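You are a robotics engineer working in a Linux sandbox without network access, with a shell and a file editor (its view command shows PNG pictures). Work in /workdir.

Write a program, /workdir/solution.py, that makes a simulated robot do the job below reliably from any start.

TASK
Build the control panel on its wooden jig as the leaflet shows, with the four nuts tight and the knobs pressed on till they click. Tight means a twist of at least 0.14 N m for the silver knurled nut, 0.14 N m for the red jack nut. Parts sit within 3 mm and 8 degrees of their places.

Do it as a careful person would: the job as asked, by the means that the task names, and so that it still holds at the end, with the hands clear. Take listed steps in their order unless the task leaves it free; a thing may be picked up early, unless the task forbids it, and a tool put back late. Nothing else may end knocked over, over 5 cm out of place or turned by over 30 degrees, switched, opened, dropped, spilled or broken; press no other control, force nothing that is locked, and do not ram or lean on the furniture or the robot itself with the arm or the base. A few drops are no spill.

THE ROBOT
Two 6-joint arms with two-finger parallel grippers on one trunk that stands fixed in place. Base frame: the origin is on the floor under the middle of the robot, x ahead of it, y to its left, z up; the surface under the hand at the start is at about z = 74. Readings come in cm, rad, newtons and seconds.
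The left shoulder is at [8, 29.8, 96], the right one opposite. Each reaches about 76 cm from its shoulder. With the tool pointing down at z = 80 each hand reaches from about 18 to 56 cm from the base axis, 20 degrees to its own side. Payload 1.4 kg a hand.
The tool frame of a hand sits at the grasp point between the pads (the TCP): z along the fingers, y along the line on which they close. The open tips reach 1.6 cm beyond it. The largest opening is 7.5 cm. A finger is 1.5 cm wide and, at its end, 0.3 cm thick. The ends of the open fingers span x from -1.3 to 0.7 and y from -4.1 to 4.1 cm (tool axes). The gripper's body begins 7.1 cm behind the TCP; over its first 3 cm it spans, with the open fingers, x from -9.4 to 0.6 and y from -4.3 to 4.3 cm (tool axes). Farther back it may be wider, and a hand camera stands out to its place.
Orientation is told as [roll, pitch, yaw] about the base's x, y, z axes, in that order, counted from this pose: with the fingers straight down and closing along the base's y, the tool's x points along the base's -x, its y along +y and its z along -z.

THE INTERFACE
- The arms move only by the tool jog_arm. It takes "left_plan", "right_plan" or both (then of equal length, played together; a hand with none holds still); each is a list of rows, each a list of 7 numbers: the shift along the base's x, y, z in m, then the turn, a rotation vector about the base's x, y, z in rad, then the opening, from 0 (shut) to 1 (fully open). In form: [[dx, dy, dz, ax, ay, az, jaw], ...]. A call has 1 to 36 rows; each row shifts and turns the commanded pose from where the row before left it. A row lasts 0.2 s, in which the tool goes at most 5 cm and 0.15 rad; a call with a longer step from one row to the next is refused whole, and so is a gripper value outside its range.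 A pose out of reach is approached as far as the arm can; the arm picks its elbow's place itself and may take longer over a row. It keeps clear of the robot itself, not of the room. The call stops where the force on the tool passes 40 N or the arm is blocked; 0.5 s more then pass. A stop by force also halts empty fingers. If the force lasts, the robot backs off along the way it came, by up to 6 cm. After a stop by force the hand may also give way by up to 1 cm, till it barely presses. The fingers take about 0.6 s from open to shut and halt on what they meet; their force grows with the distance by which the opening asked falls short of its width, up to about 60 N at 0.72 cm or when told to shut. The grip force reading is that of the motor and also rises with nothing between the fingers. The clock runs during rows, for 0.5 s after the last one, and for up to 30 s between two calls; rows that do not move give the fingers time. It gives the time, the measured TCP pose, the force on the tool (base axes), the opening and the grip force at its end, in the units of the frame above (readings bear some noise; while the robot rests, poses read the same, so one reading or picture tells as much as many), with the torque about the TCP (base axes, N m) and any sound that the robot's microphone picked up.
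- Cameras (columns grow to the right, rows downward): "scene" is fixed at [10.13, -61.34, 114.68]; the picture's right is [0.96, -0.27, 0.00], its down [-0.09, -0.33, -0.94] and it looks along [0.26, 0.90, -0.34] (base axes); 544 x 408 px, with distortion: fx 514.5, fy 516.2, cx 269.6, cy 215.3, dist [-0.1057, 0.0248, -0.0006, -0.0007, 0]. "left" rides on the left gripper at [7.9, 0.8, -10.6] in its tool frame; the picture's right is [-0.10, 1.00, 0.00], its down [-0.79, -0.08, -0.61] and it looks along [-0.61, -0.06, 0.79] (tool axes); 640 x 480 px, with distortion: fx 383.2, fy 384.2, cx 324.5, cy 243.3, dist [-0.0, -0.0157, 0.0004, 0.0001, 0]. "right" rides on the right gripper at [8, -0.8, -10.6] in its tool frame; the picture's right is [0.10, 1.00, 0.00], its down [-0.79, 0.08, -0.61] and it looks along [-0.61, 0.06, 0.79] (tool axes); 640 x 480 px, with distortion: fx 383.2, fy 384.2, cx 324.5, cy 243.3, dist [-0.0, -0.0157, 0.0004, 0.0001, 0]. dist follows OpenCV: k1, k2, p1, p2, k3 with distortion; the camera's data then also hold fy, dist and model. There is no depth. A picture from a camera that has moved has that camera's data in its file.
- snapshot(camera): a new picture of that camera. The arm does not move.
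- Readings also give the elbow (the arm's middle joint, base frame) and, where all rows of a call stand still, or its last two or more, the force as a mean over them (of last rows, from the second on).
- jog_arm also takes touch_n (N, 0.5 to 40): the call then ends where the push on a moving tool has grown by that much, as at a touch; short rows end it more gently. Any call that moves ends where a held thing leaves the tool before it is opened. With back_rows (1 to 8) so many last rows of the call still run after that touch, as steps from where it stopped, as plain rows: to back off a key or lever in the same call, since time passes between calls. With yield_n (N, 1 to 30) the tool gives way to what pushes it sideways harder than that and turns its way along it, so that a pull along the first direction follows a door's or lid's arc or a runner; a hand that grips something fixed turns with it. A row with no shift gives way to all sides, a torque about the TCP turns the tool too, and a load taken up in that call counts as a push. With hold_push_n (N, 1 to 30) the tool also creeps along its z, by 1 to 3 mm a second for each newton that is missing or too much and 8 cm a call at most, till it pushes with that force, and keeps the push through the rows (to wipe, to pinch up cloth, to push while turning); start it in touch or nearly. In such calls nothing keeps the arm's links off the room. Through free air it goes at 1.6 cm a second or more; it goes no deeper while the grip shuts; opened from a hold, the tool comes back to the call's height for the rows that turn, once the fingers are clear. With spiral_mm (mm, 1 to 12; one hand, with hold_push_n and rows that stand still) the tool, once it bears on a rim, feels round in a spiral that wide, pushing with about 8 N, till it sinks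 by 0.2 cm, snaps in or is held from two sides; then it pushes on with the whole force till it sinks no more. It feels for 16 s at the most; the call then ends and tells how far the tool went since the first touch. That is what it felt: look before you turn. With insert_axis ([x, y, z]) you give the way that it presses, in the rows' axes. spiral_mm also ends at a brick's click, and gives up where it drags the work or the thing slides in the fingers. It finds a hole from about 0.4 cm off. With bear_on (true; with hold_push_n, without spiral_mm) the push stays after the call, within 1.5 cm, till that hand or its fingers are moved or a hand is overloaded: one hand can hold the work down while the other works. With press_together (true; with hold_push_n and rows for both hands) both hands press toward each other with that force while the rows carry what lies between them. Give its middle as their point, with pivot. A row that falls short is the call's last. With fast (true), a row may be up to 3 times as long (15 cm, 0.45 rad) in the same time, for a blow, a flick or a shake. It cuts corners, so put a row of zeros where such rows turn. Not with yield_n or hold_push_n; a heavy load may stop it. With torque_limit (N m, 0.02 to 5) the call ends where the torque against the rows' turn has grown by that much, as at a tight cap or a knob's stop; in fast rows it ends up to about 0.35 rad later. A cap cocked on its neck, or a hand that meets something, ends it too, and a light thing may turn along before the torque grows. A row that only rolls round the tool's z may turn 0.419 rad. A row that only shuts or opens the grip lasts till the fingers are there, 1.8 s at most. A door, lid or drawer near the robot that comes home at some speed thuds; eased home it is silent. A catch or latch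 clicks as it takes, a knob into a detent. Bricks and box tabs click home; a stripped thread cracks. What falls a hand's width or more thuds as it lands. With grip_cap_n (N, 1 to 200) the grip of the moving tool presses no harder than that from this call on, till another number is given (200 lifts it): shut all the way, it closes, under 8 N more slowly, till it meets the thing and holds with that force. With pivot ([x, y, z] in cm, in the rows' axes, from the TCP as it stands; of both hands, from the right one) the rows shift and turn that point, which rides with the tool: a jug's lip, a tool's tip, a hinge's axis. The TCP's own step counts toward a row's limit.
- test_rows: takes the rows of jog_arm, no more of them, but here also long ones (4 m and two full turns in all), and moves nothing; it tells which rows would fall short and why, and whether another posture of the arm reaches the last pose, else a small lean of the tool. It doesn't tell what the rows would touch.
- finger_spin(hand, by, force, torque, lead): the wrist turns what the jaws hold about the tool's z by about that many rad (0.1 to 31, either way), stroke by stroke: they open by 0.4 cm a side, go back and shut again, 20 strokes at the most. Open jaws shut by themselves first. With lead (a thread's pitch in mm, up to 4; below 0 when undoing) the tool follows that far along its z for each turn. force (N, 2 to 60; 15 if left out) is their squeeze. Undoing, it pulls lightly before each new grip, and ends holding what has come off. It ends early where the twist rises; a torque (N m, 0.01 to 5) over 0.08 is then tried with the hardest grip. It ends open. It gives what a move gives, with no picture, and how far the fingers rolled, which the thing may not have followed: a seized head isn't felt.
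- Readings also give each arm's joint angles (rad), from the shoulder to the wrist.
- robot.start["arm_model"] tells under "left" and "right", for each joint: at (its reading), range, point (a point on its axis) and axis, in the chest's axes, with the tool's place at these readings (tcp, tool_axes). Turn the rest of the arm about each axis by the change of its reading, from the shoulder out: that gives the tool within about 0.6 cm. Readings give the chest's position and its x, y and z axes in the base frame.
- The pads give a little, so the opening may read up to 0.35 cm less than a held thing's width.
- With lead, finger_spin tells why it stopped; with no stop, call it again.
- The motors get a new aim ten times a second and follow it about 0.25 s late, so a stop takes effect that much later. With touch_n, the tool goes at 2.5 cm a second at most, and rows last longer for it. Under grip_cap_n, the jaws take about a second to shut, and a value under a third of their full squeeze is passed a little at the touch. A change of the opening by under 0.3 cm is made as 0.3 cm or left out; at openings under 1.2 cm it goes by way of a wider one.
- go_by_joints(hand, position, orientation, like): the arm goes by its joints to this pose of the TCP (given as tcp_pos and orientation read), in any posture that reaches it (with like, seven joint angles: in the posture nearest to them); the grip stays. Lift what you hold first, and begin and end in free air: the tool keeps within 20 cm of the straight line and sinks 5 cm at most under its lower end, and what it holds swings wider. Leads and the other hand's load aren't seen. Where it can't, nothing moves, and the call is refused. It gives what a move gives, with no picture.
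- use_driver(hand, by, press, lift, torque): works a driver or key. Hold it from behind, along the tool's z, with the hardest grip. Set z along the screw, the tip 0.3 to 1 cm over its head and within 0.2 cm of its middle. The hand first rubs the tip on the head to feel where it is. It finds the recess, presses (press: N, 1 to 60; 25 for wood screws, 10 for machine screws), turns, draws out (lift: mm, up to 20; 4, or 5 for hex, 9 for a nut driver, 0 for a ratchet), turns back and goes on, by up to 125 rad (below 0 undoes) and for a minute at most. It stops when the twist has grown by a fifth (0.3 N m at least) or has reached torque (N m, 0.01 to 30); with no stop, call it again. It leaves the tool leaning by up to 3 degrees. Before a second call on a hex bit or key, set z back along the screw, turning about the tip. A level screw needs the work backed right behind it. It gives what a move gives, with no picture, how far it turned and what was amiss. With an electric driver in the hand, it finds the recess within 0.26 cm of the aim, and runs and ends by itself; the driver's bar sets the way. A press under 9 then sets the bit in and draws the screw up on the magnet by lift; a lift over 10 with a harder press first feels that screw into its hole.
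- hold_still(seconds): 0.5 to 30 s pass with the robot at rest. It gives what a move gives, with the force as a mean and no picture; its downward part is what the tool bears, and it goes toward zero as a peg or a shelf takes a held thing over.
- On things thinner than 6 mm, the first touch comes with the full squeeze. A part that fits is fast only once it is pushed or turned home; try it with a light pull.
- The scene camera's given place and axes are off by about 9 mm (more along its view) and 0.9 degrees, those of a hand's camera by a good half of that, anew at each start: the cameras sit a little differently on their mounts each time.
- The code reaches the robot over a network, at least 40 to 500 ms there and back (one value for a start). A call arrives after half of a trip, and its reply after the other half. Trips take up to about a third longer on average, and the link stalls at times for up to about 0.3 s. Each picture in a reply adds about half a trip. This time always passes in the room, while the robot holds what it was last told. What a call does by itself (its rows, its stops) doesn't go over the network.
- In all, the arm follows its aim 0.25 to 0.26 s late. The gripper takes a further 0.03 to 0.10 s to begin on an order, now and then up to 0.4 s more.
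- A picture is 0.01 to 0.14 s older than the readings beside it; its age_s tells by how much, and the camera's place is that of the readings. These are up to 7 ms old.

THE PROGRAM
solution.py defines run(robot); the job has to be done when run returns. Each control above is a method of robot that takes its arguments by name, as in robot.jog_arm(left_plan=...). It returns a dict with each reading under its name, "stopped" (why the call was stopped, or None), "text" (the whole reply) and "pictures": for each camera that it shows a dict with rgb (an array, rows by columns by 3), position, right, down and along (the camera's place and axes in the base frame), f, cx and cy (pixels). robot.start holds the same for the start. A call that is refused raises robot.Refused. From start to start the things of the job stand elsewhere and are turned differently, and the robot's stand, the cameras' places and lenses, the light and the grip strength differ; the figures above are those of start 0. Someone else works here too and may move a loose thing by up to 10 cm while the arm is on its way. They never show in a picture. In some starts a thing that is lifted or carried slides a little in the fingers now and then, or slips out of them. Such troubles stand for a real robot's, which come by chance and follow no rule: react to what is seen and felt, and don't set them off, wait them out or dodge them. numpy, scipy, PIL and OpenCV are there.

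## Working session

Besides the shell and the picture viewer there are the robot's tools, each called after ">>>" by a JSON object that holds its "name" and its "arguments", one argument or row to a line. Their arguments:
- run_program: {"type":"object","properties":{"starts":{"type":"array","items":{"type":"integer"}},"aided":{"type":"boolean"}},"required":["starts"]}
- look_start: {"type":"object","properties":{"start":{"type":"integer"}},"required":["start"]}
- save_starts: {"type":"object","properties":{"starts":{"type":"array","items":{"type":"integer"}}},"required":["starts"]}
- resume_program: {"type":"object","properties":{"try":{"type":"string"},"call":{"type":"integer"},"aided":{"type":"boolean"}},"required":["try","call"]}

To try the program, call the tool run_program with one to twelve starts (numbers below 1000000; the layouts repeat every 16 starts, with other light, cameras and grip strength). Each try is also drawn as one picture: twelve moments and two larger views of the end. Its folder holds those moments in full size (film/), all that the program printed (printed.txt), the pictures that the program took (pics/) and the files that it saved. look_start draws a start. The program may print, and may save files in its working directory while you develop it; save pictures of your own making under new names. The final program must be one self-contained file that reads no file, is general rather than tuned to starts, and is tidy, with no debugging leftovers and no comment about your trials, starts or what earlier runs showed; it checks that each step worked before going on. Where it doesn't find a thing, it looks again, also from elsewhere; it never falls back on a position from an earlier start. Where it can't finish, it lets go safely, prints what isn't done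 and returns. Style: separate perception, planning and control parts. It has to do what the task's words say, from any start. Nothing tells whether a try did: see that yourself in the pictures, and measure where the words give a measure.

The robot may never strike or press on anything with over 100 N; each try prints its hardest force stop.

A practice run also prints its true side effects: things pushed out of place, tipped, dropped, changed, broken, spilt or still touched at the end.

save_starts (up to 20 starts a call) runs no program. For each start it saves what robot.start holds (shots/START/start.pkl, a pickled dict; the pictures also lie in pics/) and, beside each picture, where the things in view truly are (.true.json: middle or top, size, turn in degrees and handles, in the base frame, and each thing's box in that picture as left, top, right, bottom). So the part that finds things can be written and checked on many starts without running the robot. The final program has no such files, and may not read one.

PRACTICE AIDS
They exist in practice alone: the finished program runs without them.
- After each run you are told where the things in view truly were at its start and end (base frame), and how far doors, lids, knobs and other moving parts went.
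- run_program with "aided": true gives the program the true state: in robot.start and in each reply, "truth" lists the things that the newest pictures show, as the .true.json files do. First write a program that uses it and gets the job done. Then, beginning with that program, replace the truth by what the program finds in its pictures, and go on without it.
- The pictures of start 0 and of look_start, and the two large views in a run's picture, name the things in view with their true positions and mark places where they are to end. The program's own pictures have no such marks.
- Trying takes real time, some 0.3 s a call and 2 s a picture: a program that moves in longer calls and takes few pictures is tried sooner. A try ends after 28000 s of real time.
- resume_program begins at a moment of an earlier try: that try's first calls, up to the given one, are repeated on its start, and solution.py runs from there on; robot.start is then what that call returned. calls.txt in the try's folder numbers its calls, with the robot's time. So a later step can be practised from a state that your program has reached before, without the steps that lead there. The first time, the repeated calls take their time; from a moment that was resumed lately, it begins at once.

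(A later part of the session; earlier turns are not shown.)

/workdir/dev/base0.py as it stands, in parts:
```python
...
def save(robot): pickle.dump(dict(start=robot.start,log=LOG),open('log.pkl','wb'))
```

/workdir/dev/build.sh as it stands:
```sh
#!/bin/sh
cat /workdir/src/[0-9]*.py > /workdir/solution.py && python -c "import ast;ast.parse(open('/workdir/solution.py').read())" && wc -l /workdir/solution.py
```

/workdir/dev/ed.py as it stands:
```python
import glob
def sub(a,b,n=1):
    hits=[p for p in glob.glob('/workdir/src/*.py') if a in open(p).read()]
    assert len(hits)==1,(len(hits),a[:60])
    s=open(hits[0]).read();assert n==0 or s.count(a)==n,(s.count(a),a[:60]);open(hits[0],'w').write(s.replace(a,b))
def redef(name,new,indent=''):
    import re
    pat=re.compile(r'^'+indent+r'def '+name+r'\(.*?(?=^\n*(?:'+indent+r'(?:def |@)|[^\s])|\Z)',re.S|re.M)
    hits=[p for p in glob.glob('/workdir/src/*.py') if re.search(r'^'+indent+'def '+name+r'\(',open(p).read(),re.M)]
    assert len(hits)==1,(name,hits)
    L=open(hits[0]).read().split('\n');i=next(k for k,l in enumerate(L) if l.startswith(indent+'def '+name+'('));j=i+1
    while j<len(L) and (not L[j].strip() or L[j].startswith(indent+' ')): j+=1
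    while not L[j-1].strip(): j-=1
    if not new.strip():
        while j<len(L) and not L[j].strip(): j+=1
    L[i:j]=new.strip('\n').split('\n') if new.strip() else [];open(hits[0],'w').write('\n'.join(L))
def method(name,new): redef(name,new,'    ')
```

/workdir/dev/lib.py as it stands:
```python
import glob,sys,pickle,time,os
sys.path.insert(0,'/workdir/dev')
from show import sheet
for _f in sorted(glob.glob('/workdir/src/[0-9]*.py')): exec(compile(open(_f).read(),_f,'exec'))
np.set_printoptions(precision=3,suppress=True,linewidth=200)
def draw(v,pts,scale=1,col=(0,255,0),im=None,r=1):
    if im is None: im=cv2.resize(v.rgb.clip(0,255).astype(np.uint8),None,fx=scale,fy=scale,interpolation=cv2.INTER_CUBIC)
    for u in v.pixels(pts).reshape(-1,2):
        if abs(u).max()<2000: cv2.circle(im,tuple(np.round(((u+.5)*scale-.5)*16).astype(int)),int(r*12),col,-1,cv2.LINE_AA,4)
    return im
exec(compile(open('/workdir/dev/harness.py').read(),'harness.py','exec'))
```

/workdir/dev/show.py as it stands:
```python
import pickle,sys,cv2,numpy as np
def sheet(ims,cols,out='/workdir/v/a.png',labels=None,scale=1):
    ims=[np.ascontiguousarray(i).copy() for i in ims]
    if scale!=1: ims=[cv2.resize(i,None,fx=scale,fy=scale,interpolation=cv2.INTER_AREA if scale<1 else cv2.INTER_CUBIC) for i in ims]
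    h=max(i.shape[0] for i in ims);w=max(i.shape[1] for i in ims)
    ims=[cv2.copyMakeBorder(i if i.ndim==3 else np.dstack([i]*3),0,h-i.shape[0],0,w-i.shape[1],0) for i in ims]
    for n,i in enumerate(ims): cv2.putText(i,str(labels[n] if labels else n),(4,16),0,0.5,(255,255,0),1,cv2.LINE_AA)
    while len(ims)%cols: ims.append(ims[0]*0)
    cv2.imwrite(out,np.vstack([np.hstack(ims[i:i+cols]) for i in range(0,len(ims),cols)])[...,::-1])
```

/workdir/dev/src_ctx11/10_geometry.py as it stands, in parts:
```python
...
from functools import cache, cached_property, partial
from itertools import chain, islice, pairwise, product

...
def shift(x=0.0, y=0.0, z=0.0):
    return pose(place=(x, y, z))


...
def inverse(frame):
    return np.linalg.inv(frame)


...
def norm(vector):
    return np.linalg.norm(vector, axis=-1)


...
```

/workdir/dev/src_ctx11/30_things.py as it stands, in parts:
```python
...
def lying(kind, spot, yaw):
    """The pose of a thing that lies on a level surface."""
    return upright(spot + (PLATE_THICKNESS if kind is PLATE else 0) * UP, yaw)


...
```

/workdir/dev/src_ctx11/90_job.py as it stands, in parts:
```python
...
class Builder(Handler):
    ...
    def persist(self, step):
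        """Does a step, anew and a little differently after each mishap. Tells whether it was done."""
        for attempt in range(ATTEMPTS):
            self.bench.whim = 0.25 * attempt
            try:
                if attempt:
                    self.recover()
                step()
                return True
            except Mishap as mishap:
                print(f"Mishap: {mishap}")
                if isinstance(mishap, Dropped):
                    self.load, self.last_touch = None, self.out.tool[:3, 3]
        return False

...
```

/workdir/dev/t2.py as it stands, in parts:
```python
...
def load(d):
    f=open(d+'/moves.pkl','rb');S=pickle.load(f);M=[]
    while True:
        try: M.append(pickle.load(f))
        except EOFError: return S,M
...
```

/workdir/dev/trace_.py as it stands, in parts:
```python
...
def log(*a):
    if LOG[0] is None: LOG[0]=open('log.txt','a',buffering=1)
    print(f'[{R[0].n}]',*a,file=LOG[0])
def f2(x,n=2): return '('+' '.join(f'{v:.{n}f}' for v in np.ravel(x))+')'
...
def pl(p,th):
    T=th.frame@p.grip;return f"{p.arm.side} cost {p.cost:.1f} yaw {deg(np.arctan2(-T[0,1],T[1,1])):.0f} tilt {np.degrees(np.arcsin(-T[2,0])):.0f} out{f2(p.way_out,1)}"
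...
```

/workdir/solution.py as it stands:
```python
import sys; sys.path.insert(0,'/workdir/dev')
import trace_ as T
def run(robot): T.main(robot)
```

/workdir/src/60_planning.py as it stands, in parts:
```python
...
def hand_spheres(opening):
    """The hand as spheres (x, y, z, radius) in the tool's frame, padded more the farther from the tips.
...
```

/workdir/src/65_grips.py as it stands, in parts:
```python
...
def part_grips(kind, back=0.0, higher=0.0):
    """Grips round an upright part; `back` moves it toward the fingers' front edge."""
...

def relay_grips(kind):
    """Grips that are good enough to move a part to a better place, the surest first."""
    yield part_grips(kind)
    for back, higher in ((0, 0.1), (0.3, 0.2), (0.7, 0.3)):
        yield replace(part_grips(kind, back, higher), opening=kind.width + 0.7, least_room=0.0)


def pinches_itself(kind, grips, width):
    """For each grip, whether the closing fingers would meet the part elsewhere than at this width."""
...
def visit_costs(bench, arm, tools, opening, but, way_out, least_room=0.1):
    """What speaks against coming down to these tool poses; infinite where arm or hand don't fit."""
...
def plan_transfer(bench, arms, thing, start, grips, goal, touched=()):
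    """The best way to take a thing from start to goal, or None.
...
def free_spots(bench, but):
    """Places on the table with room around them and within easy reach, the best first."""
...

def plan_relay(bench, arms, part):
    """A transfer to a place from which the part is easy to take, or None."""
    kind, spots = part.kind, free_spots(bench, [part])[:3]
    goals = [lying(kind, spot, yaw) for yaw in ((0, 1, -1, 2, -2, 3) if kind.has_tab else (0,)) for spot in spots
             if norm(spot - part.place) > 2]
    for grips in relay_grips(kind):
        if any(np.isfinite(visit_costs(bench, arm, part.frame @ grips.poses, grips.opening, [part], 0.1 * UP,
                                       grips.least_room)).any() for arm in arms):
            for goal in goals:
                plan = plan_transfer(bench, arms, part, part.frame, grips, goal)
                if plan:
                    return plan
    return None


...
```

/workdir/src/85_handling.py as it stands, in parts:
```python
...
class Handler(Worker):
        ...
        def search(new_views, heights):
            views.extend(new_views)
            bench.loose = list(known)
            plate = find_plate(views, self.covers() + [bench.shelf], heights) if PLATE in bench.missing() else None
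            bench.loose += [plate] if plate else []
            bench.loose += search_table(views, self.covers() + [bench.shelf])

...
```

```bash
cd /workdir && cat > dev/t21.py <<'EOF'
import sys,pickle,numpy as np,re,glob,time
sys.path.insert(0,'/workdir/dev')
from lib import *
import lib, trace_
from trace_ import pl,f2
seen=set()
for d in sorted(glob.glob('/workdir/runs/061_start*')+glob.glob('/workdir/runs/058_start*')):
    n=int(d.split('start')[1]);L=open(d+'/log.txt').read()
    for m in re.finditer(r'\[(\d+)\] STEP (\d+).*\n\[\d+\] relay ([a-z ]+) \(([-\d. ]+)\)',L):
        if m[3]=='plate': continue
        place=np.array(m[4].split(),float);key=(n%16,m[3],round(place[0]),round(place[1]))
        if key in seen: continue
        seen.add(key)
        b=pickle.load(open(f'{d}/ck_{m[1]}.pkl','rb'));b.bench.whim=0
        part=min(b.bench.loose,key=lambda t:norm(t.place-place));t0=time.time()
        p=plan_relay(b.bench,b.arms,part)
        T=part.frame@p.grip;S=hand_spheres(p.grips.opening)
        room=b.bench.room(np.array([shift(*k*p.way_out)@T for k in np.linspace(0,1,20)]),S,[part]).min()
        print(n%16,part.kind.name[:6],f2(place[:2],0),pl(p,part)[:-18],f'open+{p.grips.opening-part.kind.width:.1f} x{inverse(p.grip)[0,3]:.2f} room {room:.2f} {time.time()-t0:.1f}s')
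EOF
python dev/t21.py > /tmp/a.txt; cat > dev/e61.py <<'EOF'
import sys; sys.path.insert(0,'/workdir/dev')
from ed import *
redef('relay_grips','''
def relay_grips(kind):
    """Grips that are good enough to move a part to a better place, the surest first."""
    yield part_grips(kind)
    for back, higher in ((0, 0.1), (0.3, 0.2), (0.7, 0.3)):
        grips = part_grips(kind, back, higher)
        yield replace(grips, costs=grips.costs + 0.2 + 2 * back ** 2, opening=kind.width + 0.7, least_room=0.0)
''')
redef('plan_relay','''
def plan_relay(bench, arms, part):
    """A transfer to a place from which the part is easy to take, or None."""
    kind, spots, plans = part.kind, free_spots(bench, [part])[:3], []
    goals = [lying(kind, spot, yaw) for yaw in ((0, 1, -1, 2, -2, 3) if kind.has_tab else (0,)) for spot in spots
             if norm(spot - part.place) > 2]
    for grips in relay_grips(kind):
        if any(np.isfinite(visit_costs(bench, arm, part.frame @ grips.poses, grips.opening, [part], 0.1 * UP,
                                       grips.least_room)).any() for arm in arms):
            plans += islice(filter(None, (plan_transfer(bench, arms, part, part.frame, grips, to) for to in goals)), 1)
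        if any(plan.cost < 1.6 for plan in plans):
            break
    return min(plans, key=lambda plan: plan.cost, default=None)
''')
sub("from itertools import chain, ","from itertools import chain, islice, ")
EOF
python dev/e61.py; python dev/t21.py > /tmp/b.txt; paste -d'|' /tmp/a.txt <(cut -d')' -f2- /tmp/b.txt)
```

```text
0 silver (-14 -13) left cost 2.2 yaw 30 tilt -2 open+1.2 x-0.29 room 0.44 2.4s| left cost 2.2 yaw 30 tilt -2 open+1.2 x-0.29 room 0.44 10.1s
3 tone p (15 3) right cost 2.2 yaw -98 tilt -1 open+1.2 x-0.38 room 1.20 0.9s| right cost 2.2 yaw -98 tilt -1 open+1.2 x-0.38 room 1.20 3.6s
7 volume (18 12) left cost 2.0 yaw 2 tilt 3 open+1.2 x0.66 room 0.43 0.7s| left cost 2.0 yaw 2 tilt 3 open+1.2 x0.66 room 0.43 2.9s
7 jack s (15 16) left cost 1.3 yaw -134 tilt - open+1.2 x-0.16 room 1.20 0.9s| left cost 1.3 yaw -134 tilt - open+1.2 x-0.16 room 1.20 1.0s
15 tone p (-14 19) left cost 2.9 yaw -29 tilt -30 open+1.2 x-0.71 room 1.20 3.8s| left cost 2.9 yaw -29 tilt -30 open+1.2 x-0.71 room 1.20 10.5s
2 red nu (-5 0) left cost 2.1 yaw 0 tilt 3 open+1.2 x0.43 room 0.48 3.8s| right cost 1.8 yaw 160 tilt - open+0.7 x0.17 room 0.35 14.7s
4 silver (-5 -8) left cost 2.1 yaw -170 tilt - open+1.2 x-0.11 room 0.19 2.8s| left cost 1.6 yaw -170 tilt  open+0.7 x0.25 room 0.47 11.4s
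6 volume (11 9) left cost 2.0 yaw -71 tilt 2 open+1.2 x0.54 room 1.20 1.6s| left cost 2.0 yaw -71 tilt 2 open+1.2 x0.54 room 1.20 6.9s
6 jack s (-0 11) left cost 1.9 yaw 80 tilt - open+1.2 x-0.16 room 0.42 1.7s| left cost 1.9 yaw 80 tilt - open+1.2 x-0.16 room 0.42 7.6s
6 red nu (5 9) left cost 1.3 yaw 0 tilt 1 open+1.2 x0.07 room 0.50 1.6s| left cost 1.3 yaw 0 tilt 1 open+1.2 x0.07 room 0.50 1.7s
10 volume (17 16) left cost 2.0 yaw -1 tilt 2 open+1.2 x0.54 room 0.63 3.8s| left cost 2.0 yaw -1 tilt 2 open+1.2 x0.54 room 0.63 7.5s
11 silver (-16 16) right cost 2.3 yaw 10 tilt -2 open+1.2 x-0.35 room 0.75 2.3s| right cost 2.3 yaw 10 tilt -2 open+1.2 x-0.35 room 0.75 8.5s
13 tone p (11 -6) left cost 3.0 yaw 4 tilt 3 open+1.2 x0.77 room 1.20 3.4s| left cost 3.0 yaw 4 tilt 3 open+1.2 x0.77 room 1.20 12.5s
13 jack s (15 5) left cost 2.2 yaw -31 tilt 3 open+1.2 x0.66 room 1.20 5.4s| left cost 2.2 yaw -31 tilt 3 open+1.2 x0.66 room 1.20 18.0s
13 silver (-5 -1) left cost 2.2 yaw -0 tilt 3 open+1.2 x0.43 room 0.36 3.3s| left cost 2.2 yaw -0 tilt 3 open+1.2 x0.43 room 0.36 12.7s
14 tone p (10 13) left cost 1.9 yaw -11 tilt 2 open+1.2 x0.42 room 1.20 0.9s| left cost 1.9 yaw -11 tilt 2 open+1.2 x0.42 room 1.20 3.7s
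14 jack s (-2 20) left cost 1.0 yaw -100 tilt  open+1.2 x-0.05 room 1.20 1.2s| left cost 1.0 yaw -100 tilt  open+1.2 x-0.05 room 1.20 1.2s
14 silver (5 8) left cost 2.7 yaw -0 tilt 10 open+0.7 x0.40 room 0.20 2.9s| left cost 3.0 yaw -0 tilt 1 open+0.7 x0.70 room 0.28 4.8s
15 tone p (-15 19) left cost 2.9 yaw -29 tilt -30 open+1.2 x-0.71 room 1.20 4.0s| left cost 2.9 yaw -29 tilt -30 open+1.2 x-0.71 room 1.20 10.9s
```

```bash
cd /workdir && cat > dev/e62.py <<'EOF'
import sys; sys.path.insert(0,'/workdir/dev')
from ed import *
redef('relay_grips','''
def relay_grips(kind):
    """Grips that are good enough to move a part to a better place, the surest first."""
    yield replace(part_grips(kind), least_room=0.3)
    for back, higher, room in ((0, 0.1, 0.3), (0.3, 0.2, 0.15), (0, 0.1, 0.0), (0.3, 0.2, 0.0), (0.7, 0.3, 0.0)):
        yield replace(part_grips(kind, back, higher), opening=kind.width + 0.7, least_room=room)
''')
redef('plan_relay','''
def plan_relay(bench, arms, part):
    """A transfer to a place from which the part is easy to take, or None."""
    kind, spots = part.kind, free_spots(bench, [part])[:3]
    goals = [lying(kind, spot, yaw) for yaw in ((0, 1, -1, 2, -2, 3) if kind.has_tab else (0,)) for spot in spots
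             if norm(spot - part.place) > 2]
    for grips in relay_grips(kind):
        if any(np.isfinite(visit_costs(bench, arm, part.frame @ grips.poses, grips.opening, [part], 0.1 * UP,
                                       grips.least_room)).any() for arm in arms):
            for goal in goals:
                plan = plan_transfer(bench, arms, part, part.frame, grips, goal)
                if plan:
                    return plan
    return None
''')
sub("from itertools import chain, islice, ","from itertools import chain, ")
EOF
python dev/e62.py; python dev/t21.py > /tmp/b.txt; paste -d'|' /tmp/a.txt <(cut -d')' -f2- /tmp/b.txt) | awk -F'|' '{n=split($1,a," ");m=split($2,b," "); if (a[n-1]!=b[m-1] || b[m]+0>a[n]*1.6+1) print}'
```

```text
4 silver (-5 -8) left cost 2.1 yaw -170 tilt - open+1.2 x-0.11 room 0.19 2.8s| right cost 2.3 yaw 0 tilt 3 open+1.2 x0.43 room 0.32 2.8s
```

```bash
cd /workdir && cat > dev/e63.py <<'EOF'
import sys; sys.path.insert(0,'/workdir/dev')
from ed import *
sub('''        """Does a step, anew and a little differently after each mishap. Tells whether it was done."""''',
'''        """Does a step, anew and a little differently after a mishap or a broken-down fit. Tells whether it was done."""''')
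sub("            except Mishap as mishap:\n","            except (Mishap, ValueError) as mishap:\n")
EOF
python dev/e63.py; awk 'length>120{print FILENAME": "FNR}' src/*.py; python dev/unused.py; dev/build.sh; head -32 solution.py; grep -n "open(\|pickle\|truth\|print(" solution.py; cp solution.py dev/built_062.py
```

```text
undefined set()
2529 /workdir/solution.py
"""Builds the guitar control panel on its jig: parts, plate, nuts, knobs.

Lengths are in cm and angles in rad. All places are told in the jig's frame: the origin is the
middle of the jig's top, x points away from the robot, y to its left and z up. Each arm is
calibrated against the jig from its own camera, so readings are never trusted on their own.
"""
from collections import Counter
from contextlib import suppress
from copy import copy
from dataclasses import dataclass, field, replace
from functools import cache, cached_property, partial
from itertools import chain, islice, pairwise, product

import cv2
import numpy as np
from scipy.spatial.transform import Rotation

# ======================================================================================
# Geometry
# ======================================================================================

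UP = np.array([0.0, 0.0, 1.0])


def turn(vector):
    return cv2.Rodrigues(np.asarray(vector, float))[0]


def turn_about(axis, angle):
    """Rotations about the x, y or z axis (0, 1, 2) for an array of angles."""
    angle = np.asarray(angle, float)
    a, b = (axis + 1) % 3, (axis + 2) % 3
2513:                print(f"Mishap: {mishap}")
2529:    print("Not done: " + ", ".join(name for name, _ in undone) if undone else "The control panel is built.")
```

```bash
cd /workdir && grep -c islice solution.py; grep -n islice solution.py; sed -n 1,14p dev/src_ctx11/10_geometry.py | grep itertools; ls src
```

```text
2
12:from itertools import chain, islice, pairwise, product
1004:    for cell in islice(peaks(best, 0.2, 2.0), 2 + len(heights) // 2):
from itertools import chain, islice, pairwise, product
10_geometry.py
20_arm_model.py
30_things.py
40_views.py
45_parts.py
50_search.py
55_strays.py
60_planning.py
65_grips.py
70_arm.py
80_skills.py
85_handling.py
90_job.py
```

>>> {"name": "run_program", "arguments": {
  "starts": [1000,1001,1002,1003,1004,1005,1006,1007,1008,1009,1010,1011]
}}

```text
start 1000: the program ran to its end; ended at 1331 s after 679 calls; force stops 0; side effects: none; picture: runs/062_start1000/film.png
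truly, at the start (base frame, cm): large volume potentiometer middle [43.5, 8.6, 75.8], turned 128.0 degrees; large volume potentiometer middle [51.1, 0.6, 75.8], turned -91.0 degrees; blue tone potentiometer middle [51.4, -8.5, 75.8], turned 172.0 degrees; black jack socket middle [35.6, 3.1, 75.0], turned -85.0 degrees; tapered control panel middle [28.5, -9.0, 74.8], turned -82.0 degrees; silver knurled nut middle [39.7, -20.5, 74.4], turned -70.0 degrees; silver knurled nut middle [56.8, -20.6, 74.4], turned 145.0 degrees; silver knurled nut middle [32.1, -31.2, 74.4], turned 98.0 degrees; red jack nut middle [35.6, -14.0, 74.4], turned 154.0 degrees; black skirted knob middle [37.8, -8.2, 74.9], turned -171.0 degrees; black skirted knob middle [57.3, -13.9, 74.9], turned 172.0 degrees; black skirted knob middle [48.0, -27.3, 74.9], turned 163.0 degrees; steel pole piece middle [37.0, -33.0, 75.8], turned -90.0 degrees; steel pole piece middle [41.0, -33.0, 75.8], turned -90.0 degrees; steel pole piece middle [37.0, -37.0, 75.8], turned -90.0 degrees; steel pole piece middle [45.0, -33.0, 75.8], turned -90.0 degrees
truly, at the end (base frame, cm): large volume potentiometer middle [43.4, -2.8, 77.7], turned -92.0 degrees; large volume potentiometer middle [43.4, 1.6, 77.7], turned -92.0 degrees; blue tone potentiometer middle [43.5, -7.2, 77.7], turned -92.0 degrees; black jack socket middle [43.4, -11.6, 76.9], turned -93.0 degrees; tapered control panel middle [44.0, -5.0, 77.4], turned -90.0 degrees; silver knurled nut middle [44.0, 1.6, 77.9], turned -36.0 degrees; silver knurled nut middle [44.1, -7.2, 77.9], turned 161.0 degrees; red jack nut middle [44.1, -11.6, 77.9], turned -173.0 degrees; black skirted knob middle [44.1, -7.2, 79.4], turned -137.0 degrees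; black skirted knob middle [44.0, 1.6, 79.4], turned -167.0 degrees; black skirted knob middle [44.0, -2.8, 79.4], turned -166.0 degrees; green pickup base middle [31.3, -50.5, 76.2], turned -90.0 degrees; steel pole piece middle [37.0, -37.0, 75.8], turned -90.0 degrees; steel pole piece middle [37.0, -33.0, 75.8], turned -90.0 degrees; steel pole piece middle [41.0, -37.0, 75.8], turned -90.0 degrees; steel pole piece middle [41.0, -33.0, 75.8], turned -90.0 degrees
The control panel is built.

start 1001: the program ran to its end; ended at 1486 s after 648 calls; force stops 0; side effects: none; picture: runs/062_start1001/film.png
truly, at the start (base frame, cm): large volume potentiometer middle [50.8, -2.0, 75.8], turned -89.0 degrees; large volume potentiometer middle [40.4, 12.7, 75.8], turned 138.0 degrees; blue tone potentiometer middle [28.2, 14.3, 75.8], turned 147.0 degrees; black jack socket middle [45.5, 9.3, 75.0], turned -20.0 degrees; tapered control panel middle [27.2, -1.5, 75.1], turned -92.0 degrees; silver knurled nut middle [38.9, -20.2, 74.4], turned 52.0 degrees; silver knurled nut middle [22.3, -25.6, 74.4], turned 153.0 degrees; silver knurled nut middle [44.0, -1.5, 74.4], turned -7.0 degrees; red jack nut middle [34.2, -16.5, 74.4], turned -115.0 degrees; black skirted knob middle [52.8, 4.9, 74.9], turned 130.0 degrees; black skirted knob middle [45.3, -25.7, 74.9], turned -68.0 degrees; black skirted knob middle [44.2, -17.2, 74.9], turned -105.0 degrees; steel pole piece middle [32.0, -33.0, 75.8], turned -90.0 degrees; steel pole piece middle [36.0, -33.0, 75.8], turned -90.0 degrees; steel pole piece middle [40.0, -33.0, 75.8], turned -90.0 degrees; steel pole piece middle [32.0, -37.0, 75.8], turned -90.0 degrees
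truly, at the end (base frame, cm): large volume potentiometer middle [38.4, 1.6, 77.7], turned -92.0 degrees; large volume potentiometer middle [38.4, -2.8, 77.7], turned -92.0 degrees; blue tone potentiometer middle [38.4, -7.2, 77.7], turned -93.0 degrees; black jack socket middle [38.3, -11.6, 76.9], turned -93.0 degrees; tapered control panel middle [39.0, -5.1, 77.4], turned -90.0 degrees; silver knurled nut middle [39.0, -7.2, 77.9], turned -164.0 degrees; silver knurled nut middle [38.9, -2.8, 77.9], turned 57.0 degrees; red jack nut middle [39.0, -11.6, 77.9], turned 12.0 degrees; black skirted knob middle [38.9, -2.8, 79.4], turned 110.0 degrees; black skirted knob middle [38.9, 1.6, 79.4], turned -28.0 degrees; black skirted knob middle [39.0, -7.2, 79.4], turned -105.0 degrees; steel pole piece middle [32.0, -37.0, 75.8], turned -90.0 degrees; green pickup base middle [26.3, -50.5, 76.2], turned -90.0 degrees; steel pole piece middle [32.0, -33.0, 75.8], turned -90.0 degrees; steel pole piece middle [36.0, -37.0, 75.8], turned -90.0 degrees; short spreader middle [41.0, 40.8, 76.4], turned 0.0 degrees
The control panel is built.

start 1002: the program ran to its end; ended at 1518 s after 702 calls; force stops 0; side effects: none; picture: runs/062_start1002/film.png
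truly, at the start (base frame, cm): large volume potentiometer middle [44.6, 15.1, 75.8], turned -34.0 degrees; large volume potentiometer middle [55.8, 25.8, 75.8], turned 110.0 degrees; blue tone potentiometer middle [53.2, 17.9, 75.8], turned -6.0 degrees; black jack socket middle [41.8, 25.0, 75.0], turned 50.0 degrees; tapered control panel middle [27.0, 10.0, 75.1], turned -90.0 degrees; silver knurled nut middle [43.4, -3.0, 74.4], turned 57.0 degrees; silver knurled nut middle [43.9, 6.5, 74.4], turned -2.0 degrees; silver knurled nut middle [28.2, -6.7, 74.4], turned -105.0 degrees; red jack nut middle [22.6, 24.0, 74.4], turned -167.0 degrees; black skirted knob middle [23.8, -2.3, 74.9], turned -163.0 degrees; black skirted knob middle [41.8, -8.2, 74.9], turned 113.0 degrees; black skirted knob middle [50.0, -10.7, 74.9], turned 132.0 degrees; steel pole piece middle [32.0, -18.0, 75.8], turned -90.0 degrees; steel pole piece middle [36.0, -18.0, 75.8], turned -90.0 degrees; steel pole piece middle [32.0, -22.0, 75.8], turned -90.0 degrees; steel pole piece middle [40.0, -18.0, 75.8], turned -90.0 degrees
truly, at the end (base frame, cm): large volume potentiometer middle [38.3, 16.6, 77.7], turned -92.0 degrees; large volume potentiometer middle [38.4, 12.2, 77.7], turned -89.0 degrees; blue tone potentiometer middle [38.5, 7.8, 77.7], turned -92.0 degrees; black jack socket middle [38.4, 3.4, 76.9], turned -93.0 degrees; tapered control panel middle [39.0, 10.0, 77.4], turned -90.0 degrees; silver knurled nut middle [39.0, 7.8, 77.9], turned 166.0 degrees; red jack nut middle [39.1, 3.4, 77.9], turned -180.0 degrees; black skirted knob middle [39.0, 12.2, 79.4], turned -123.0 degrees; black skirted knob middle [39.0, 7.8, 79.4], turned 22.0 degrees; black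 skirted knob middle [38.9, 16.6, 79.4], turned 162.0 degrees; green pickup base middle [26.3, -35.5, 76.2], turned -90.0 degrees; grey bar magnet middle [27.5, -51.5, 74.4], turned -90.0 degrees; grey bar magnet middle [32.5, -51.5, 74.4], turned -90.0 degrees; wound coil middle [39.0, -52.0, 74.7], turned -90.0 degrees; short spreader middle [41.0, 55.8, 76.4], turned 0.0 degrees; steel pole piece middle [32.0, -22.0, 75.8], turned -90.0 degrees
Mishap: the silver nut is no longer where it was
The control panel is built.

start 1003: the program ran to its end; ended at 1505 s after 681 calls; force stops 0; side effects: none; picture: runs/062_start1003/film.png
truly, at the start (base frame, cm): large volume potentiometer middle [45.3, 1.7, 75.8], turned -101.0 degrees; large volume potentiometer middle [27.7, 5.2, 75.8], turned 166.0 degrees; blue tone potentiometer middle [35.4, 2.3, 75.8], turned 124.0 degrees; black jack socket middle [37.2, 7.7, 75.0], turned -98.0 degrees; tapered control panel middle [24.6, -10.2, 75.1], turned -94.0 degrees; silver knurled nut middle [42.2, -22.6, 74.4], turned -146.0 degrees; silver knurled nut middle [41.5, -12.4, 74.4], turned -39.0 degrees; red jack nut middle [25.5, -16.9, 74.4], turned 146.0 degrees; black skirted knob middle [34.3, -28.6, 74.9], turned 142.0 degrees; black skirted knob middle [24.0, -24.6, 74.9], turned -109.0 degrees; black skirted knob middle [44.1, -32.5, 74.9], turned -117.0 degrees; steel pole piece middle [31.0, -38.0, 75.8], turned -90.0 degrees; steel pole piece middle [35.0, -38.0, 75.8], turned -90.0 degrees; steel pole piece middle [27.0, -38.0, 75.8], turned -90.0 degrees; steel pole piece middle [39.0, -38.0, 75.8], turned -90.0 degrees; steel pole piece middle [31.0, -42.0, 75.8], turned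 -90.0 degrees
truly, at the end (base frame, cm): large volume potentiometer middle [33.4, -7.8, 77.7], turned -91.0 degrees; large volume potentiometer middle [33.3, -3.4, 77.7], turned -92.0 degrees; blue tone potentiometer middle [33.4, -12.2, 77.7], turned -92.0 degrees; black jack socket middle [33.4, -16.6, 76.9], turned -92.0 degrees; tapered control panel middle [34.0, -10.0, 77.4], turned -89.0 degrees; silver knurled nut middle [33.9, -7.8, 77.9], turned -16.0 degrees; silver knurled nut middle [34.0, -12.2, 77.9], turned 44.0 degrees; red jack nut middle [34.0, -16.6, 77.9], turned 78.0 degrees; black skirted knob middle [33.9, -7.8, 79.4], turned 162.0 degrees; black skirted knob middle [34.0, -12.2, 79.4], turned -159.0 degrees; black skirted knob middle [33.9, -3.4, 79.4], turned -77.0 degrees; steel pole piece middle [27.0, -42.0, 75.8], turned -90.0 degrees; steel pole piece middle [27.0, -38.0, 75.8], turned -90.0 degrees; steel pole piece middle [31.0, -42.0, 75.8], turned -90.0 degrees; steel pole piece middle [31.0, -38.0, 75.8], turned -90.0 degrees; steel pole piece middle [35.0, -42.0, 75.8], turned -90.0 degrees
Mishap: no red nut is to be seen
The control panel is built.

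start 1004: the program ran to its end; ended at 1489 s after 706 calls; force stops 0; side effects: none; picture: runs/062_start1004/film.png
truly, at the start (base frame, cm): large volume potentiometer middle [32.9, 25.6, 75.8], turned 37.0 degrees; large volume potentiometer middle [29.6, -7.9, 75.8], turned -144.0 degrees; blue tone potentiometer middle [52.7, 24.7, 75.8], turned -151.0 degrees; black jack socket middle [43.1, 29.0, 75.0], turned -117.0 degrees; tapered control panel middle [26.5, 11.6, 75.1], turned -93.0 degrees; silver knurled nut middle [46.8, 6.1, 74.4], turned 118.0 degrees; silver knurled nut middle [32.0, 11.9, 74.4], turned -133.0 degrees; silver knurled nut middle [40.7, -9.7, 74.4], turned -107.0 degrees; red jack nut middle [44.2, 17.4, 74.4], turned -18.0 degrees; black skirted knob middle [50.7, 13.2, 74.9], turned 84.0 degrees; black skirted knob middle [37.9, -5.1, 74.9], turned 154.0 degrees; black skirted knob middle [27.1, 27.7, 74.9], turned 20.0 degrees; steel pole piece middle [32.0, -18.0, 75.8], turned -90.0 degrees; steel pole piece middle [36.0, -18.0, 75.8], turned -90.0 degrees; steel pole piece middle [40.0, -18.0, 75.8], turned -90.0 degrees; steel pole piece middle [32.0, -22.0, 75.8], turned -90.0 degrees
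truly, at the end (base frame, cm): large volume potentiometer middle [38.4, 12.2, 77.7], turned -92.0 degrees; blue tone potentiometer middle [38.4, 7.8, 77.7], turned -93.0 degrees; black jack socket middle [38.4, 3.4, 76.9], turned -93.0 degrees; tapered control panel middle [39.0, 9.9, 77.4], turned -90.0 degrees; red jack nut middle [39.0, 3.4, 77.9], turned -38.0 degrees; black skirted knob middle [39.0, 7.8, 79.4], turned 164.0 degrees; black skirted knob middle [39.0, 12.2, 79.4], turned -86.0 degrees; black skirted knob middle [38.9, 16.6, 79.4], turned 40.0 degrees; green pickup base middle [26.3, -35.5, 76.2], turned -90.0 degrees; grey bar magnet middle [27.5, -51.5, 74.4], turned -90.0 degrees; grey bar magnet middle [32.5, -51.5, 74.4], turned -90.0 degrees; wound coil middle [39.0, -52.0, 74.7], turned -90.0 degrees; short spreader middle [41.0, 55.8, 76.4], turned 0.0 degrees; steel pole piece middle [32.0, -22.0, 75.8], turned -90.0 degrees; wound coil middle [45.0, -52.0, 74.7], turned -90.0 degrees; steel pole piece middle [36.0, -22.0, 75.8], turned -90.0 degrees
Mishap: the plate isn't at its place
The control panel is built.

start 1005: the program ran to its end; ended at 1542 s after 817 calls; force stops 0; side effects: none; picture: runs/062_start1005/film.png
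truly, at the start (base frame, cm): large volume potentiometer middle [33.1, 21.5, 75.8], turned 35.0 degrees; large volume potentiometer middle [54.9, 4.4, 75.8], turned -112.0 degrees; blue tone potentiometer middle [59.7, -1.3, 75.8], turned 114.0 degrees; black jack socket middle [63.5, 10.5, 75.0], turned 139.0 degrees; tapered control panel middle [36.1, 6.5, 75.1], turned -94.0 degrees; silver knurled nut middle [43.0, 3.9, 74.4], turned -21.0 degrees; silver knurled nut middle [49.2, -14.2, 74.4], turned -3.0 degrees; silver knurled nut middle [45.1, -8.2, 74.4], turned 15.0 degrees; red jack nut middle [55.8, 13.5, 74.4], turned 47.0 degrees; black skirted knob middle [52.5, 18.5, 74.9], turned 94.0 degrees; black skirted knob middle [52.8, 23.5, 74.9], turned 26.0 degrees; black skirted knob middle [62.9, -10.4, 74.9], turned 72.0 degrees; steel pole piece middle [42.0, -23.0, 75.8], turned -90.0 degrees; steel pole piece middle [46.0, -23.0, 75.8], turned -90.0 degrees; steel pole piece middle [42.0, -27.0, 75.8], turned -90.0 degrees; steel pole piece middle [50.0, -23.0, 75.8], turned -90.0 degrees
truly, at the end (base frame, cm): large volume potentiometer middle [48.4, 11.6, 77.7], turned -92.0 degrees; large volume potentiometer middle [48.4, 7.2, 77.7], turned -93.0 degrees; blue tone potentiometer middle [48.5, 2.8, 77.7], turned -93.0 degrees; black jack socket middle [48.4, -1.6, 76.9], turned -93.0 degrees; tapered control panel middle [49.0, 5.0, 77.4], turned -89.0 degrees; silver knurled nut middle [49.0, 2.7, 77.9], turned -39.0 degrees; silver knurled nut middle [49.0, 7.1, 77.9], turned 29.0 degrees; red jack nut middle [49.1, -1.7, 77.9], turned 35.0 degrees; black skirted knob middle [49.0, 7.1, 79.4], turned 73.0 degrees; black skirted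 knob middle [49.0, 11.5, 79.4], turned 16.0 degrees; green pickup base middle [36.3, -40.5, 76.2], turned -90.0 degrees; grey bar magnet middle [37.5, -56.5, 74.4], turned -90.0 degrees; steel pole piece middle [42.0, -27.0, 75.8], turned -90.0 degrees; grey bar magnet middle [42.5, -56.5, 74.4], turned -90.0 degrees; steel pole piece middle [42.0, -23.0, 75.8], turned -90.0 degrees; steel pole piece middle [46.0, -27.0, 75.8], turned -90.0 degrees
Mishap: the plate isn't at its place
The control panel is built.

start 1006: the program ran to its end; ended at 1832 s after 858 calls; force stops 0; side effects: none; picture: runs/062_start1006/film.png
truly, at the start (base frame, cm): large volume potentiometer middle [46.2, -12.0, 75.8], turned -165.0 degrees; large volume potentiometer middle [46.5, 13.7, 75.8], turned -71.0 degrees; blue tone potentiometer middle [59.0, 12.2, 75.8], turned 49.0 degrees; black jack socket middle [46.3, 20.8, 75.0], turned 140.0 degrees; tapered control panel middle [38.7, 1.9, 75.1], turned -89.0 degrees; silver knurled nut middle [30.6, 14.0, 74.4], turned -124.0 degrees; silver knurled nut middle [45.5, -22.4, 74.4], turned 152.0 degrees; red jack nut middle [38.9, -20.9, 74.4], turned 152.0 degrees; black skirted knob middle [59.6, -15.3, 74.9], turned 85.0 degrees; black skirted knob middle [50.9, -18.3, 74.9], turned -12.0 degrees; black skirted knob middle [40.1, 15.2, 74.9], turned -40.0 degrees; steel pole piece middle [42.0, -28.0, 75.8], turned -90.0 degrees; steel pole piece middle [46.0, -28.0, 75.8], turned -90.0 degrees; steel pole piece middle [42.0, -32.0, 75.8], turned -90.0 degrees; steel pole piece middle [46.0, -32.0, 75.8], turned -90.0 degrees; steel pole piece middle [50.0, -28.0, 75.8], turned -90.0 degrees
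truly, at the end (base frame, cm): blue tone potentiometer middle [48.5, -2.2, 77.7], turned -92.0 degrees; black jack socket middle [48.4, -6.6, 76.9], turned -92.0 degrees; tapered control panel middle [49.0, -0.1, 77.4], turned -90.0 degrees; silver knurled nut middle [49.0, -2.2, 77.9], turned 85.0 degrees; silver knurled nut middle [49.0, 2.2, 77.9], turned -156.0 degrees; red jack nut middle [49.0, -6.6, 77.9], turned 153.0 degrees; black skirted knob middle [49.0, -2.2, 79.4], turned 95.0 degrees; black skirted knob middle [49.0, 2.2, 79.4], turned 9.0 degrees; black skirted knob middle [48.9, 6.6, 79.4], turned -140.0 degrees; green pickup base middle [36.3, -45.5, 76.2], turned -90.0 degrees; steel pole piece middle [42.0, -32.0, 75.8], turned -90.0 degrees; steel pole piece middle [42.0, -28.0, 75.8], turned -90.0 degrees; steel pole piece middle [46.0, -32.0, 75.8], turned -90.0 degrees; grey bar magnet middle [37.5, -61.5, 74.4], turned -90.0 degrees; short spreader middle [51.0, 45.8, 76.4], turned 0.0 degrees; steel pole piece middle [46.0, -28.0, 75.8], turned -90.0 degrees
Mishap: the volume potentiometer is no longer where it was
Mishap: stopped in row 1 (left hand): the held thing left the tool; the commanded pose is now the measured one
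Mishap: stopped in row 9 (right hand): the held thing left the tool; the commanded pose is now the measured one
The control panel is built.

start 1007: the program ran to its end; ended at 1360 s after 674 calls; force stops 0; side effects: none; picture: runs/062_start1007/film.png
truly, at the start (base frame, cm): large volume potentiometer middle [26.6, 16.2, 75.8], turned 27.0 degrees; large volume potentiometer middle [34.8, 18.0, 75.8], turned -22.0 degrees; blue tone potentiometer middle [18.9, 24.6, 75.8], turned 140.0 degrees; black jack socket middle [45.4, 13.2, 75.0], turned 140.0 degrees; tapered control panel middle [18.9, 11.7, 74.9], turned -80.0 degrees; silver knurled nut middle [35.0, -13.1, 74.4], turned -174.0 degrees; silver knurled nut middle [27.3, 0.0, 74.4], turned 28.0 degrees; silver knurled nut middle [27.1, 9.8, 74.4], turned 132.0 degrees; red jack nut middle [39.9, 9.7, 74.4], turned 133.0 degrees; black skirted knob middle [44.0, -10.5, 74.9], turned -76.0 degrees; black skirted knob middle [41.7, -3.7, 74.9], turned 47.0 degrees; black skirted knob middle [32.1, -7.7, 74.9], turned -84.0 degrees; steel pole piece middle [31.0, -23.0, 75.8], turned -90.0 degrees; steel pole piece middle [35.0, -23.0, 75.8], turned -90.0 degrees; steel pole piece middle [39.0, -23.0, 75.8], turned -90.0 degrees; steel pole piece middle [31.0, -27.0, 75.8], turned -90.0 degrees
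truly, at the end (base frame, cm): large volume potentiometer middle [33.4, 7.2, 77.7], turned -92.0 degrees; large volume potentiometer middle [33.4, 11.6, 77.7], turned -92.0 degrees; blue tone potentiometer middle [33.4, 2.8, 77.7], turned -93.0 degrees; black jack socket middle [33.4, -1.6, 76.9], turned -93.0 degrees; tapered control panel middle [34.0, 5.0, 77.4], turned -89.0 degrees; silver knurled nut middle [34.0, 2.7, 77.9], turned -108.0 degrees; silver knurled nut middle [34.0, 7.2, 77.9], turned -14.0 degrees; red jack nut middle [34.1, -1.7, 77.9], turned 130.0 degrees; black skirted knob middle [34.0, 2.7, 79.4], turned -76.0 degrees; black skirted knob middle [34.0, 7.2, 79.4], turned 67.0 degrees; black skirted knob middle [33.9, 11.6, 79.4], turned -43.0 degrees; green pickup base middle [21.3, -40.5, 76.2], turned -90.0 degrees; short spreader middle [36.0, 50.8, 76.4], turned 0.0 degrees; steel pole piece middle [27.0, -27.0, 75.8], turned -90.0 degrees; steel pole piece middle [31.0, -27.0, 75.8], turned -90.0 degrees; grey bar magnet middle [27.5, -56.5, 74.4], turned -90.0 degrees
The control panel is built.

start 1008: the program ran to its end; ended at 1451 s after 660 calls; force stops 0; side effects: none; picture: runs/062_start1008/film.png
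truly, at the start (base frame, cm): large volume potentiometer middle [27.7, 30.6, 75.8], turned -83.0 degrees; large volume potentiometer middle [32.5, 23.9, 75.8], turned -105.0 degrees; blue tone potentiometer middle [38.4, 29.6, 75.8], turned 72.0 degrees; black jack socket middle [41.3, 18.3, 75.0], turned 94.0 degrees; tapered control panel middle [25.3, 2.1, 74.8], turned -86.0 degrees; silver knurled nut middle [44.8, 7.8, 74.4], turned -10.0 degrees; silver knurled nut middle [32.4, -7.6, 74.4], turned -179.0 degrees; silver knurled nut middle [19.3, -3.0, 74.4], turned 29.0 degrees; red jack nut middle [42.7, -10.7, 74.4], turned -178.0 degrees; black skirted knob middle [44.6, 12.7, 74.9], turned 166.0 degrees; black skirted knob middle [23.5, 23.9, 74.9], turned -32.0 degrees; black skirted knob middle [47.7, 26.2, 74.9], turned -9.0 degrees; steel pole piece middle [27.0, -18.0, 75.8], turned -90.0 degrees; steel pole piece middle [31.0, -18.0, 75.8], turned -90.0 degrees; steel pole piece middle [35.0, -18.0, 75.8], turned -90.0 degrees; steel pole piece middle [27.0, -22.0, 75.8], turned -90.0 degrees
truly, at the end (base frame, cm): large volume potentiometer middle [33.5, 12.2, 77.7], turned -92.0 degrees; large volume potentiometer middle [33.3, 16.6, 77.7], turned -92.0 degrees; blue tone potentiometer middle [33.4, 7.8, 77.7], turned -93.0 degrees; black jack socket middle [33.3, 3.4, 76.9], turned -93.0 degrees; tapered control panel middle [34.0, 9.9, 77.4], turned -90.0 degrees; silver knurled nut middle [33.9, 16.6, 77.9], turned -16.0 degrees; silver knurled nut middle [34.0, 12.2, 77.9], turned -137.0 degrees; silver knurled nut middle [34.0, 7.8, 77.9], turned -124.0 degrees; red jack nut middle [34.0, 3.4, 77.9], turned -136.0 degrees; black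 skirted knob middle [34.0, 12.2, 79.4], turned 156.0 degrees; black skirted knob middle [33.9, 16.6, 79.4], turned 18.0 degrees; black skirted knob middle [34.0, 7.8, 79.4], turned 32.0 degrees; green pickup base middle [21.3, -35.5, 76.2], turned -90.0 degrees; grey bar magnet middle [27.5, -51.5, 74.4], turned -90.0 degrees; grey bar magnet middle [22.5, -51.5, 74.4], turned -90.0 degrees; wound coil middle [34.0, -52.0, 74.7], turned -90.0 degrees
The control panel is built.

start 1009: the program ran to its end; ended at 1438 s after 719 calls; force stops 0; side effects: none; picture: runs/062_start1009/film.png
truly, at the start (base frame, cm): large volume potentiometer middle [28.6, 19.2, 75.8], turned -40.0 degrees; large volume potentiometer middle [47.6, 23.7, 75.8], turned 153.0 degrees; blue tone potentiometer middle [45.4, 4.2, 75.8], turned 82.0 degrees; black jack socket middle [48.5, 17.4, 75.0], turned 115.0 degrees; tapered control panel middle [27.1, 2.8, 75.1], turned -91.0 degrees; silver knurled nut middle [38.4, -9.8, 74.4], turned -130.0 degrees; silver knurled nut middle [43.5, -10.1, 74.4], turned 166.0 degrees; silver knurled nut middle [49.4, -16.5, 74.4], turned 10.0 degrees; red jack nut middle [52.6, 2.3, 74.4], turned 45.0 degrees; black skirted knob middle [47.2, -2.0, 74.9], turned 159.0 degrees; black skirted knob middle [41.2, 22.4, 74.9], turned -114.0 degrees; black skirted knob middle [50.1, 10.8, 74.9], turned 34.0 degrees; steel pole piece middle [32.0, -23.0, 75.8], turned -90.0 degrees; steel pole piece middle [36.0, -23.0, 75.8], turned -90.0 degrees; steel pole piece middle [40.0, -23.0, 75.8], turned -90.0 degrees; steel pole piece middle [32.0, -27.0, 75.8], turned -90.0 degrees
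truly, at the end (base frame, cm): large volume potentiometer middle [38.4, 11.6, 77.7], turned -92.0 degrees; large volume potentiometer middle [38.4, 7.2, 77.7], turned -92.0 degrees; blue tone potentiometer middle [38.5, 2.8, 77.7], turned -92.0 degrees; black jack socket middle [38.4, -1.6, 76.9], turned -93.0 degrees; tapered control panel middle [39.0, 4.9, 77.4], turned -89.0 degrees; silver knurled nut middle [39.0, 7.2, 77.9], turned -161.0 degrees; silver knurled nut middle [39.0, 2.8, 77.9], turned 13.0 degrees; red jack nut middle [39.1, -1.7, 77.9], turned 34.0 degrees; black skirted knob middle [39.0, 2.8, 79.4], turned 153.0 degrees; black skirted knob middle [38.9, 11.6, 79.4], turned -135.0 degrees; black skirted knob middle [39.0, 7.2, 79.4], turned 24.0 degrees; green pickup base middle [26.3, -40.5, 76.2], turned -90.0 degrees; steel pole piece middle [32.0, -27.0, 75.8], turned -90.0 degrees; steel pole piece middle [36.0, -27.0, 75.8], turned -90.0 degrees; short spreader middle [41.0, 50.8, 76.4], turned 0.0 degrees; grey bar magnet middle [27.5, -56.5, 74.4], turned -90.0 degrees
Mishap: the fingers missed the knob
Mishap: the knob is no longer where it was
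The control panel is built.

start 1010: the program ran to its end; ended at 1375 s after 712 calls; force stops 0; side effects: none; picture: runs/062_start1010/film.png
truly, at the start (base frame, cm): large volume potentiometer middle [54.8, 14.0, 75.8], turned 125.0 degrees; large volume potentiometer middle [39.3, 18.9, 75.8], turned 161.0 degrees; blue tone potentiometer middle [49.4, 23.5, 75.8], turned -155.0 degrees; black jack socket middle [49.1, 13.2, 75.0], turned -8.0 degrees; tapered control panel middle [32.0, 5.0, 75.1], turned -90.0 degrees; silver knurled nut middle [26.6, -4.0, 74.4], turned -92.0 degrees; silver knurled nut middle [48.7, -10.1, 74.4], turned -16.0 degrees; silver knurled nut middle [47.2, 18.7, 74.4], turned -70.0 degrees; red jack nut middle [37.9, 5.5, 74.4], turned 40.0 degrees; black skirted knob middle [52.3, -0.6, 74.9], turned 54.0 degrees; black skirted knob middle [32.6, 17.3, 74.9], turned -179.0 degrees; black skirted knob middle [57.6, 6.3, 74.9], turned -93.0 degrees; steel pole piece middle [37.0, -23.0, 75.8], turned -90.0 degrees; steel pole piece middle [41.0, -23.0, 75.8], turned -90.0 degrees; steel pole piece middle [37.0, -27.0, 75.8], turned -90.0 degrees; steel pole piece middle [45.0, -23.0, 75.8], turned -90.0 degrees
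truly, at the end (base frame, cm): large volume potentiometer middle [43.4, 7.2, 77.7], turned -93.0 degrees; blue tone potentiometer middle [43.4, 2.8, 77.7], turned -93.0 degrees; black jack socket middle [43.4, -1.6, 76.9], turned -93.0 degrees; tapered control panel middle [44.0, 5.0, 77.4], turned -90.0 degrees; silver knurled nut middle [43.9, 7.2, 77.9], turned -31.0 degrees; silver knurled nut middle [44.0, 2.8, 77.9], turned 94.0 degrees; red jack nut middle [44.0, -1.6, 77.9], turned -58.0 degrees; black skirted knob middle [43.9, 7.2, 79.4], turned 64.0 degrees; black skirted knob middle [43.9, 11.6, 79.4], turned -178.0 degrees; black skirted knob middle [44.0, 2.8, 79.4], turned -83.0 degrees; green pickup base middle [31.3, -40.5, 76.2], turned -90.0 degrees; grey bar magnet middle [32.5, -56.5, 74.4], turned -90.0 degrees; steel pole piece middle [37.0, -27.0, 75.8], turned -90.0 degrees; grey bar magnet middle [37.5, -56.5, 74.4], turned -90.0 degrees; steel pole piece middle [41.0, -27.0, 75.8], turned -90.0 degrees; short spreader middle [46.0, 50.8, 76.4], turned 0.0 degrees
Mishap: the tone potentiometer is no longer where it was
The control panel is built.

start 1011: the program ran to its end; ended at 1480 s after 719 calls; force stops 0; side effects: none; picture: runs/062_start1011/film.png
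truly, at the start (base frame, cm): large volume potentiometer middle [52.7, 6.1, 75.8], turned 16.0 degrees; large volume potentiometer middle [33.6, 7.1, 75.8], turned -55.0 degrees; blue tone potentiometer middle [58.9, -7.8, 75.8], turned 53.0 degrees; black jack socket middle [47.4, -23.5, 75.0], turned -172.0 degrees; tapered control panel middle [35.9, -14.7, 74.7], turned -85.0 degrees; silver knurled nut middle [28.7, 0.8, 74.4], turned -7.0 degrees; silver knurled nut middle [27.8, -22.6, 74.4], turned 11.0 degrees; silver knurled nut middle [52.3, -6.4, 74.4], turned -44.0 degrees; red jack nut middle [33.8, -1.7, 74.4], turned -20.0 degrees; black skirted knob middle [51.3, -1.2, 74.9], turned -22.0 degrees; black skirted knob middle [28.1, -27.9, 74.9], turned -126.0 degrees; black skirted knob middle [47.7, -30.2, 74.9], turned -158.0 degrees; short spreader middle [46.0, 35.8, 76.4], turned 0.0 degrees; steel pole piece middle [37.0, -38.0, 75.8], turned -90.0 degrees; steel pole piece middle [41.0, -38.0, 75.8], turned -90.0 degrees; wide neck block middle [50.0, 46.0, 77.6], turned -90.0 degrees
truly, at the end (base frame, cm): large volume potentiometer middle [43.4, -7.8, 77.7], turned -92.0 degrees; large volume potentiometer middle [43.4, -3.4, 77.7], turned -92.0 degrees; blue tone potentiometer middle [43.5, -12.2, 77.7], turned -93.0 degrees; black jack socket middle [43.4, -16.6, 76.9], turned -93.0 degrees; tapered control panel middle [44.0, -10.0, 77.4], turned -89.0 degrees; silver knurled nut middle [44.0, -3.4, 77.9], turned -32.0 degrees; silver knurled nut middle [44.0, -7.8, 77.9], turned 3.0 degrees; silver knurled nut middle [44.0, -12.2, 77.9], turned 70.0 degrees; red jack nut middle [44.1, -16.7, 77.9], turned -32.0 degrees; black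 skirted knob middle [44.0, -12.2, 79.4], turned -33.0 degrees; black skirted knob middle [44.0, -7.8, 79.4], turned -126.0 degrees; steel pole piece middle [37.0, -42.0, 75.8], turned -90.0 degrees; steel pole piece middle [37.0, -38.0, 75.8], turned -90.0 degrees; steel pole piece middle [41.0, -42.0, 75.8], turned -90.0 degrees; steel pole piece middle [41.0, -38.0, 75.8], turned -90.0 degrees; green pickup base middle [31.3, -55.5, 76.2], turned -90.0 degrees
Mishap: the knob is no longer where it was
The control panel is built.
```

```bash
cd /workdir && cat > dev/fin.py <<'EOF'
import sys,glob,re,json,numpy as np,cv2
from PIL import Image
tiles=[]
for d in sorted(glob.glob(f'/workdir/runs/{sys.argv[1]}_*')):
    f=sorted(glob.glob(d+'/pics/*.png'),key=lambda s:int(re.search(r'/(\d+)_[a-z]+\.png',s)[1]))[-1]
    im=np.array(Image.open(f))[:400,:,:3];im=cv2.resize(im,(480,300),interpolation=cv2.INTER_AREA)
    cv2.putText(im,d.split('start')[1],(5,22),0,.8,(255,0,0),2);tiles.append(im)
while len(tiles)%3: tiles.append(0*tiles[0])
Image.fromarray(np.vstack([np.hstack(tiles[i:i+3]) for i in range(0,len(tiles),3)])).save('/tmp/fin.png')
EOF
python dev/fin.py 062
```

```text
(no output)
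```

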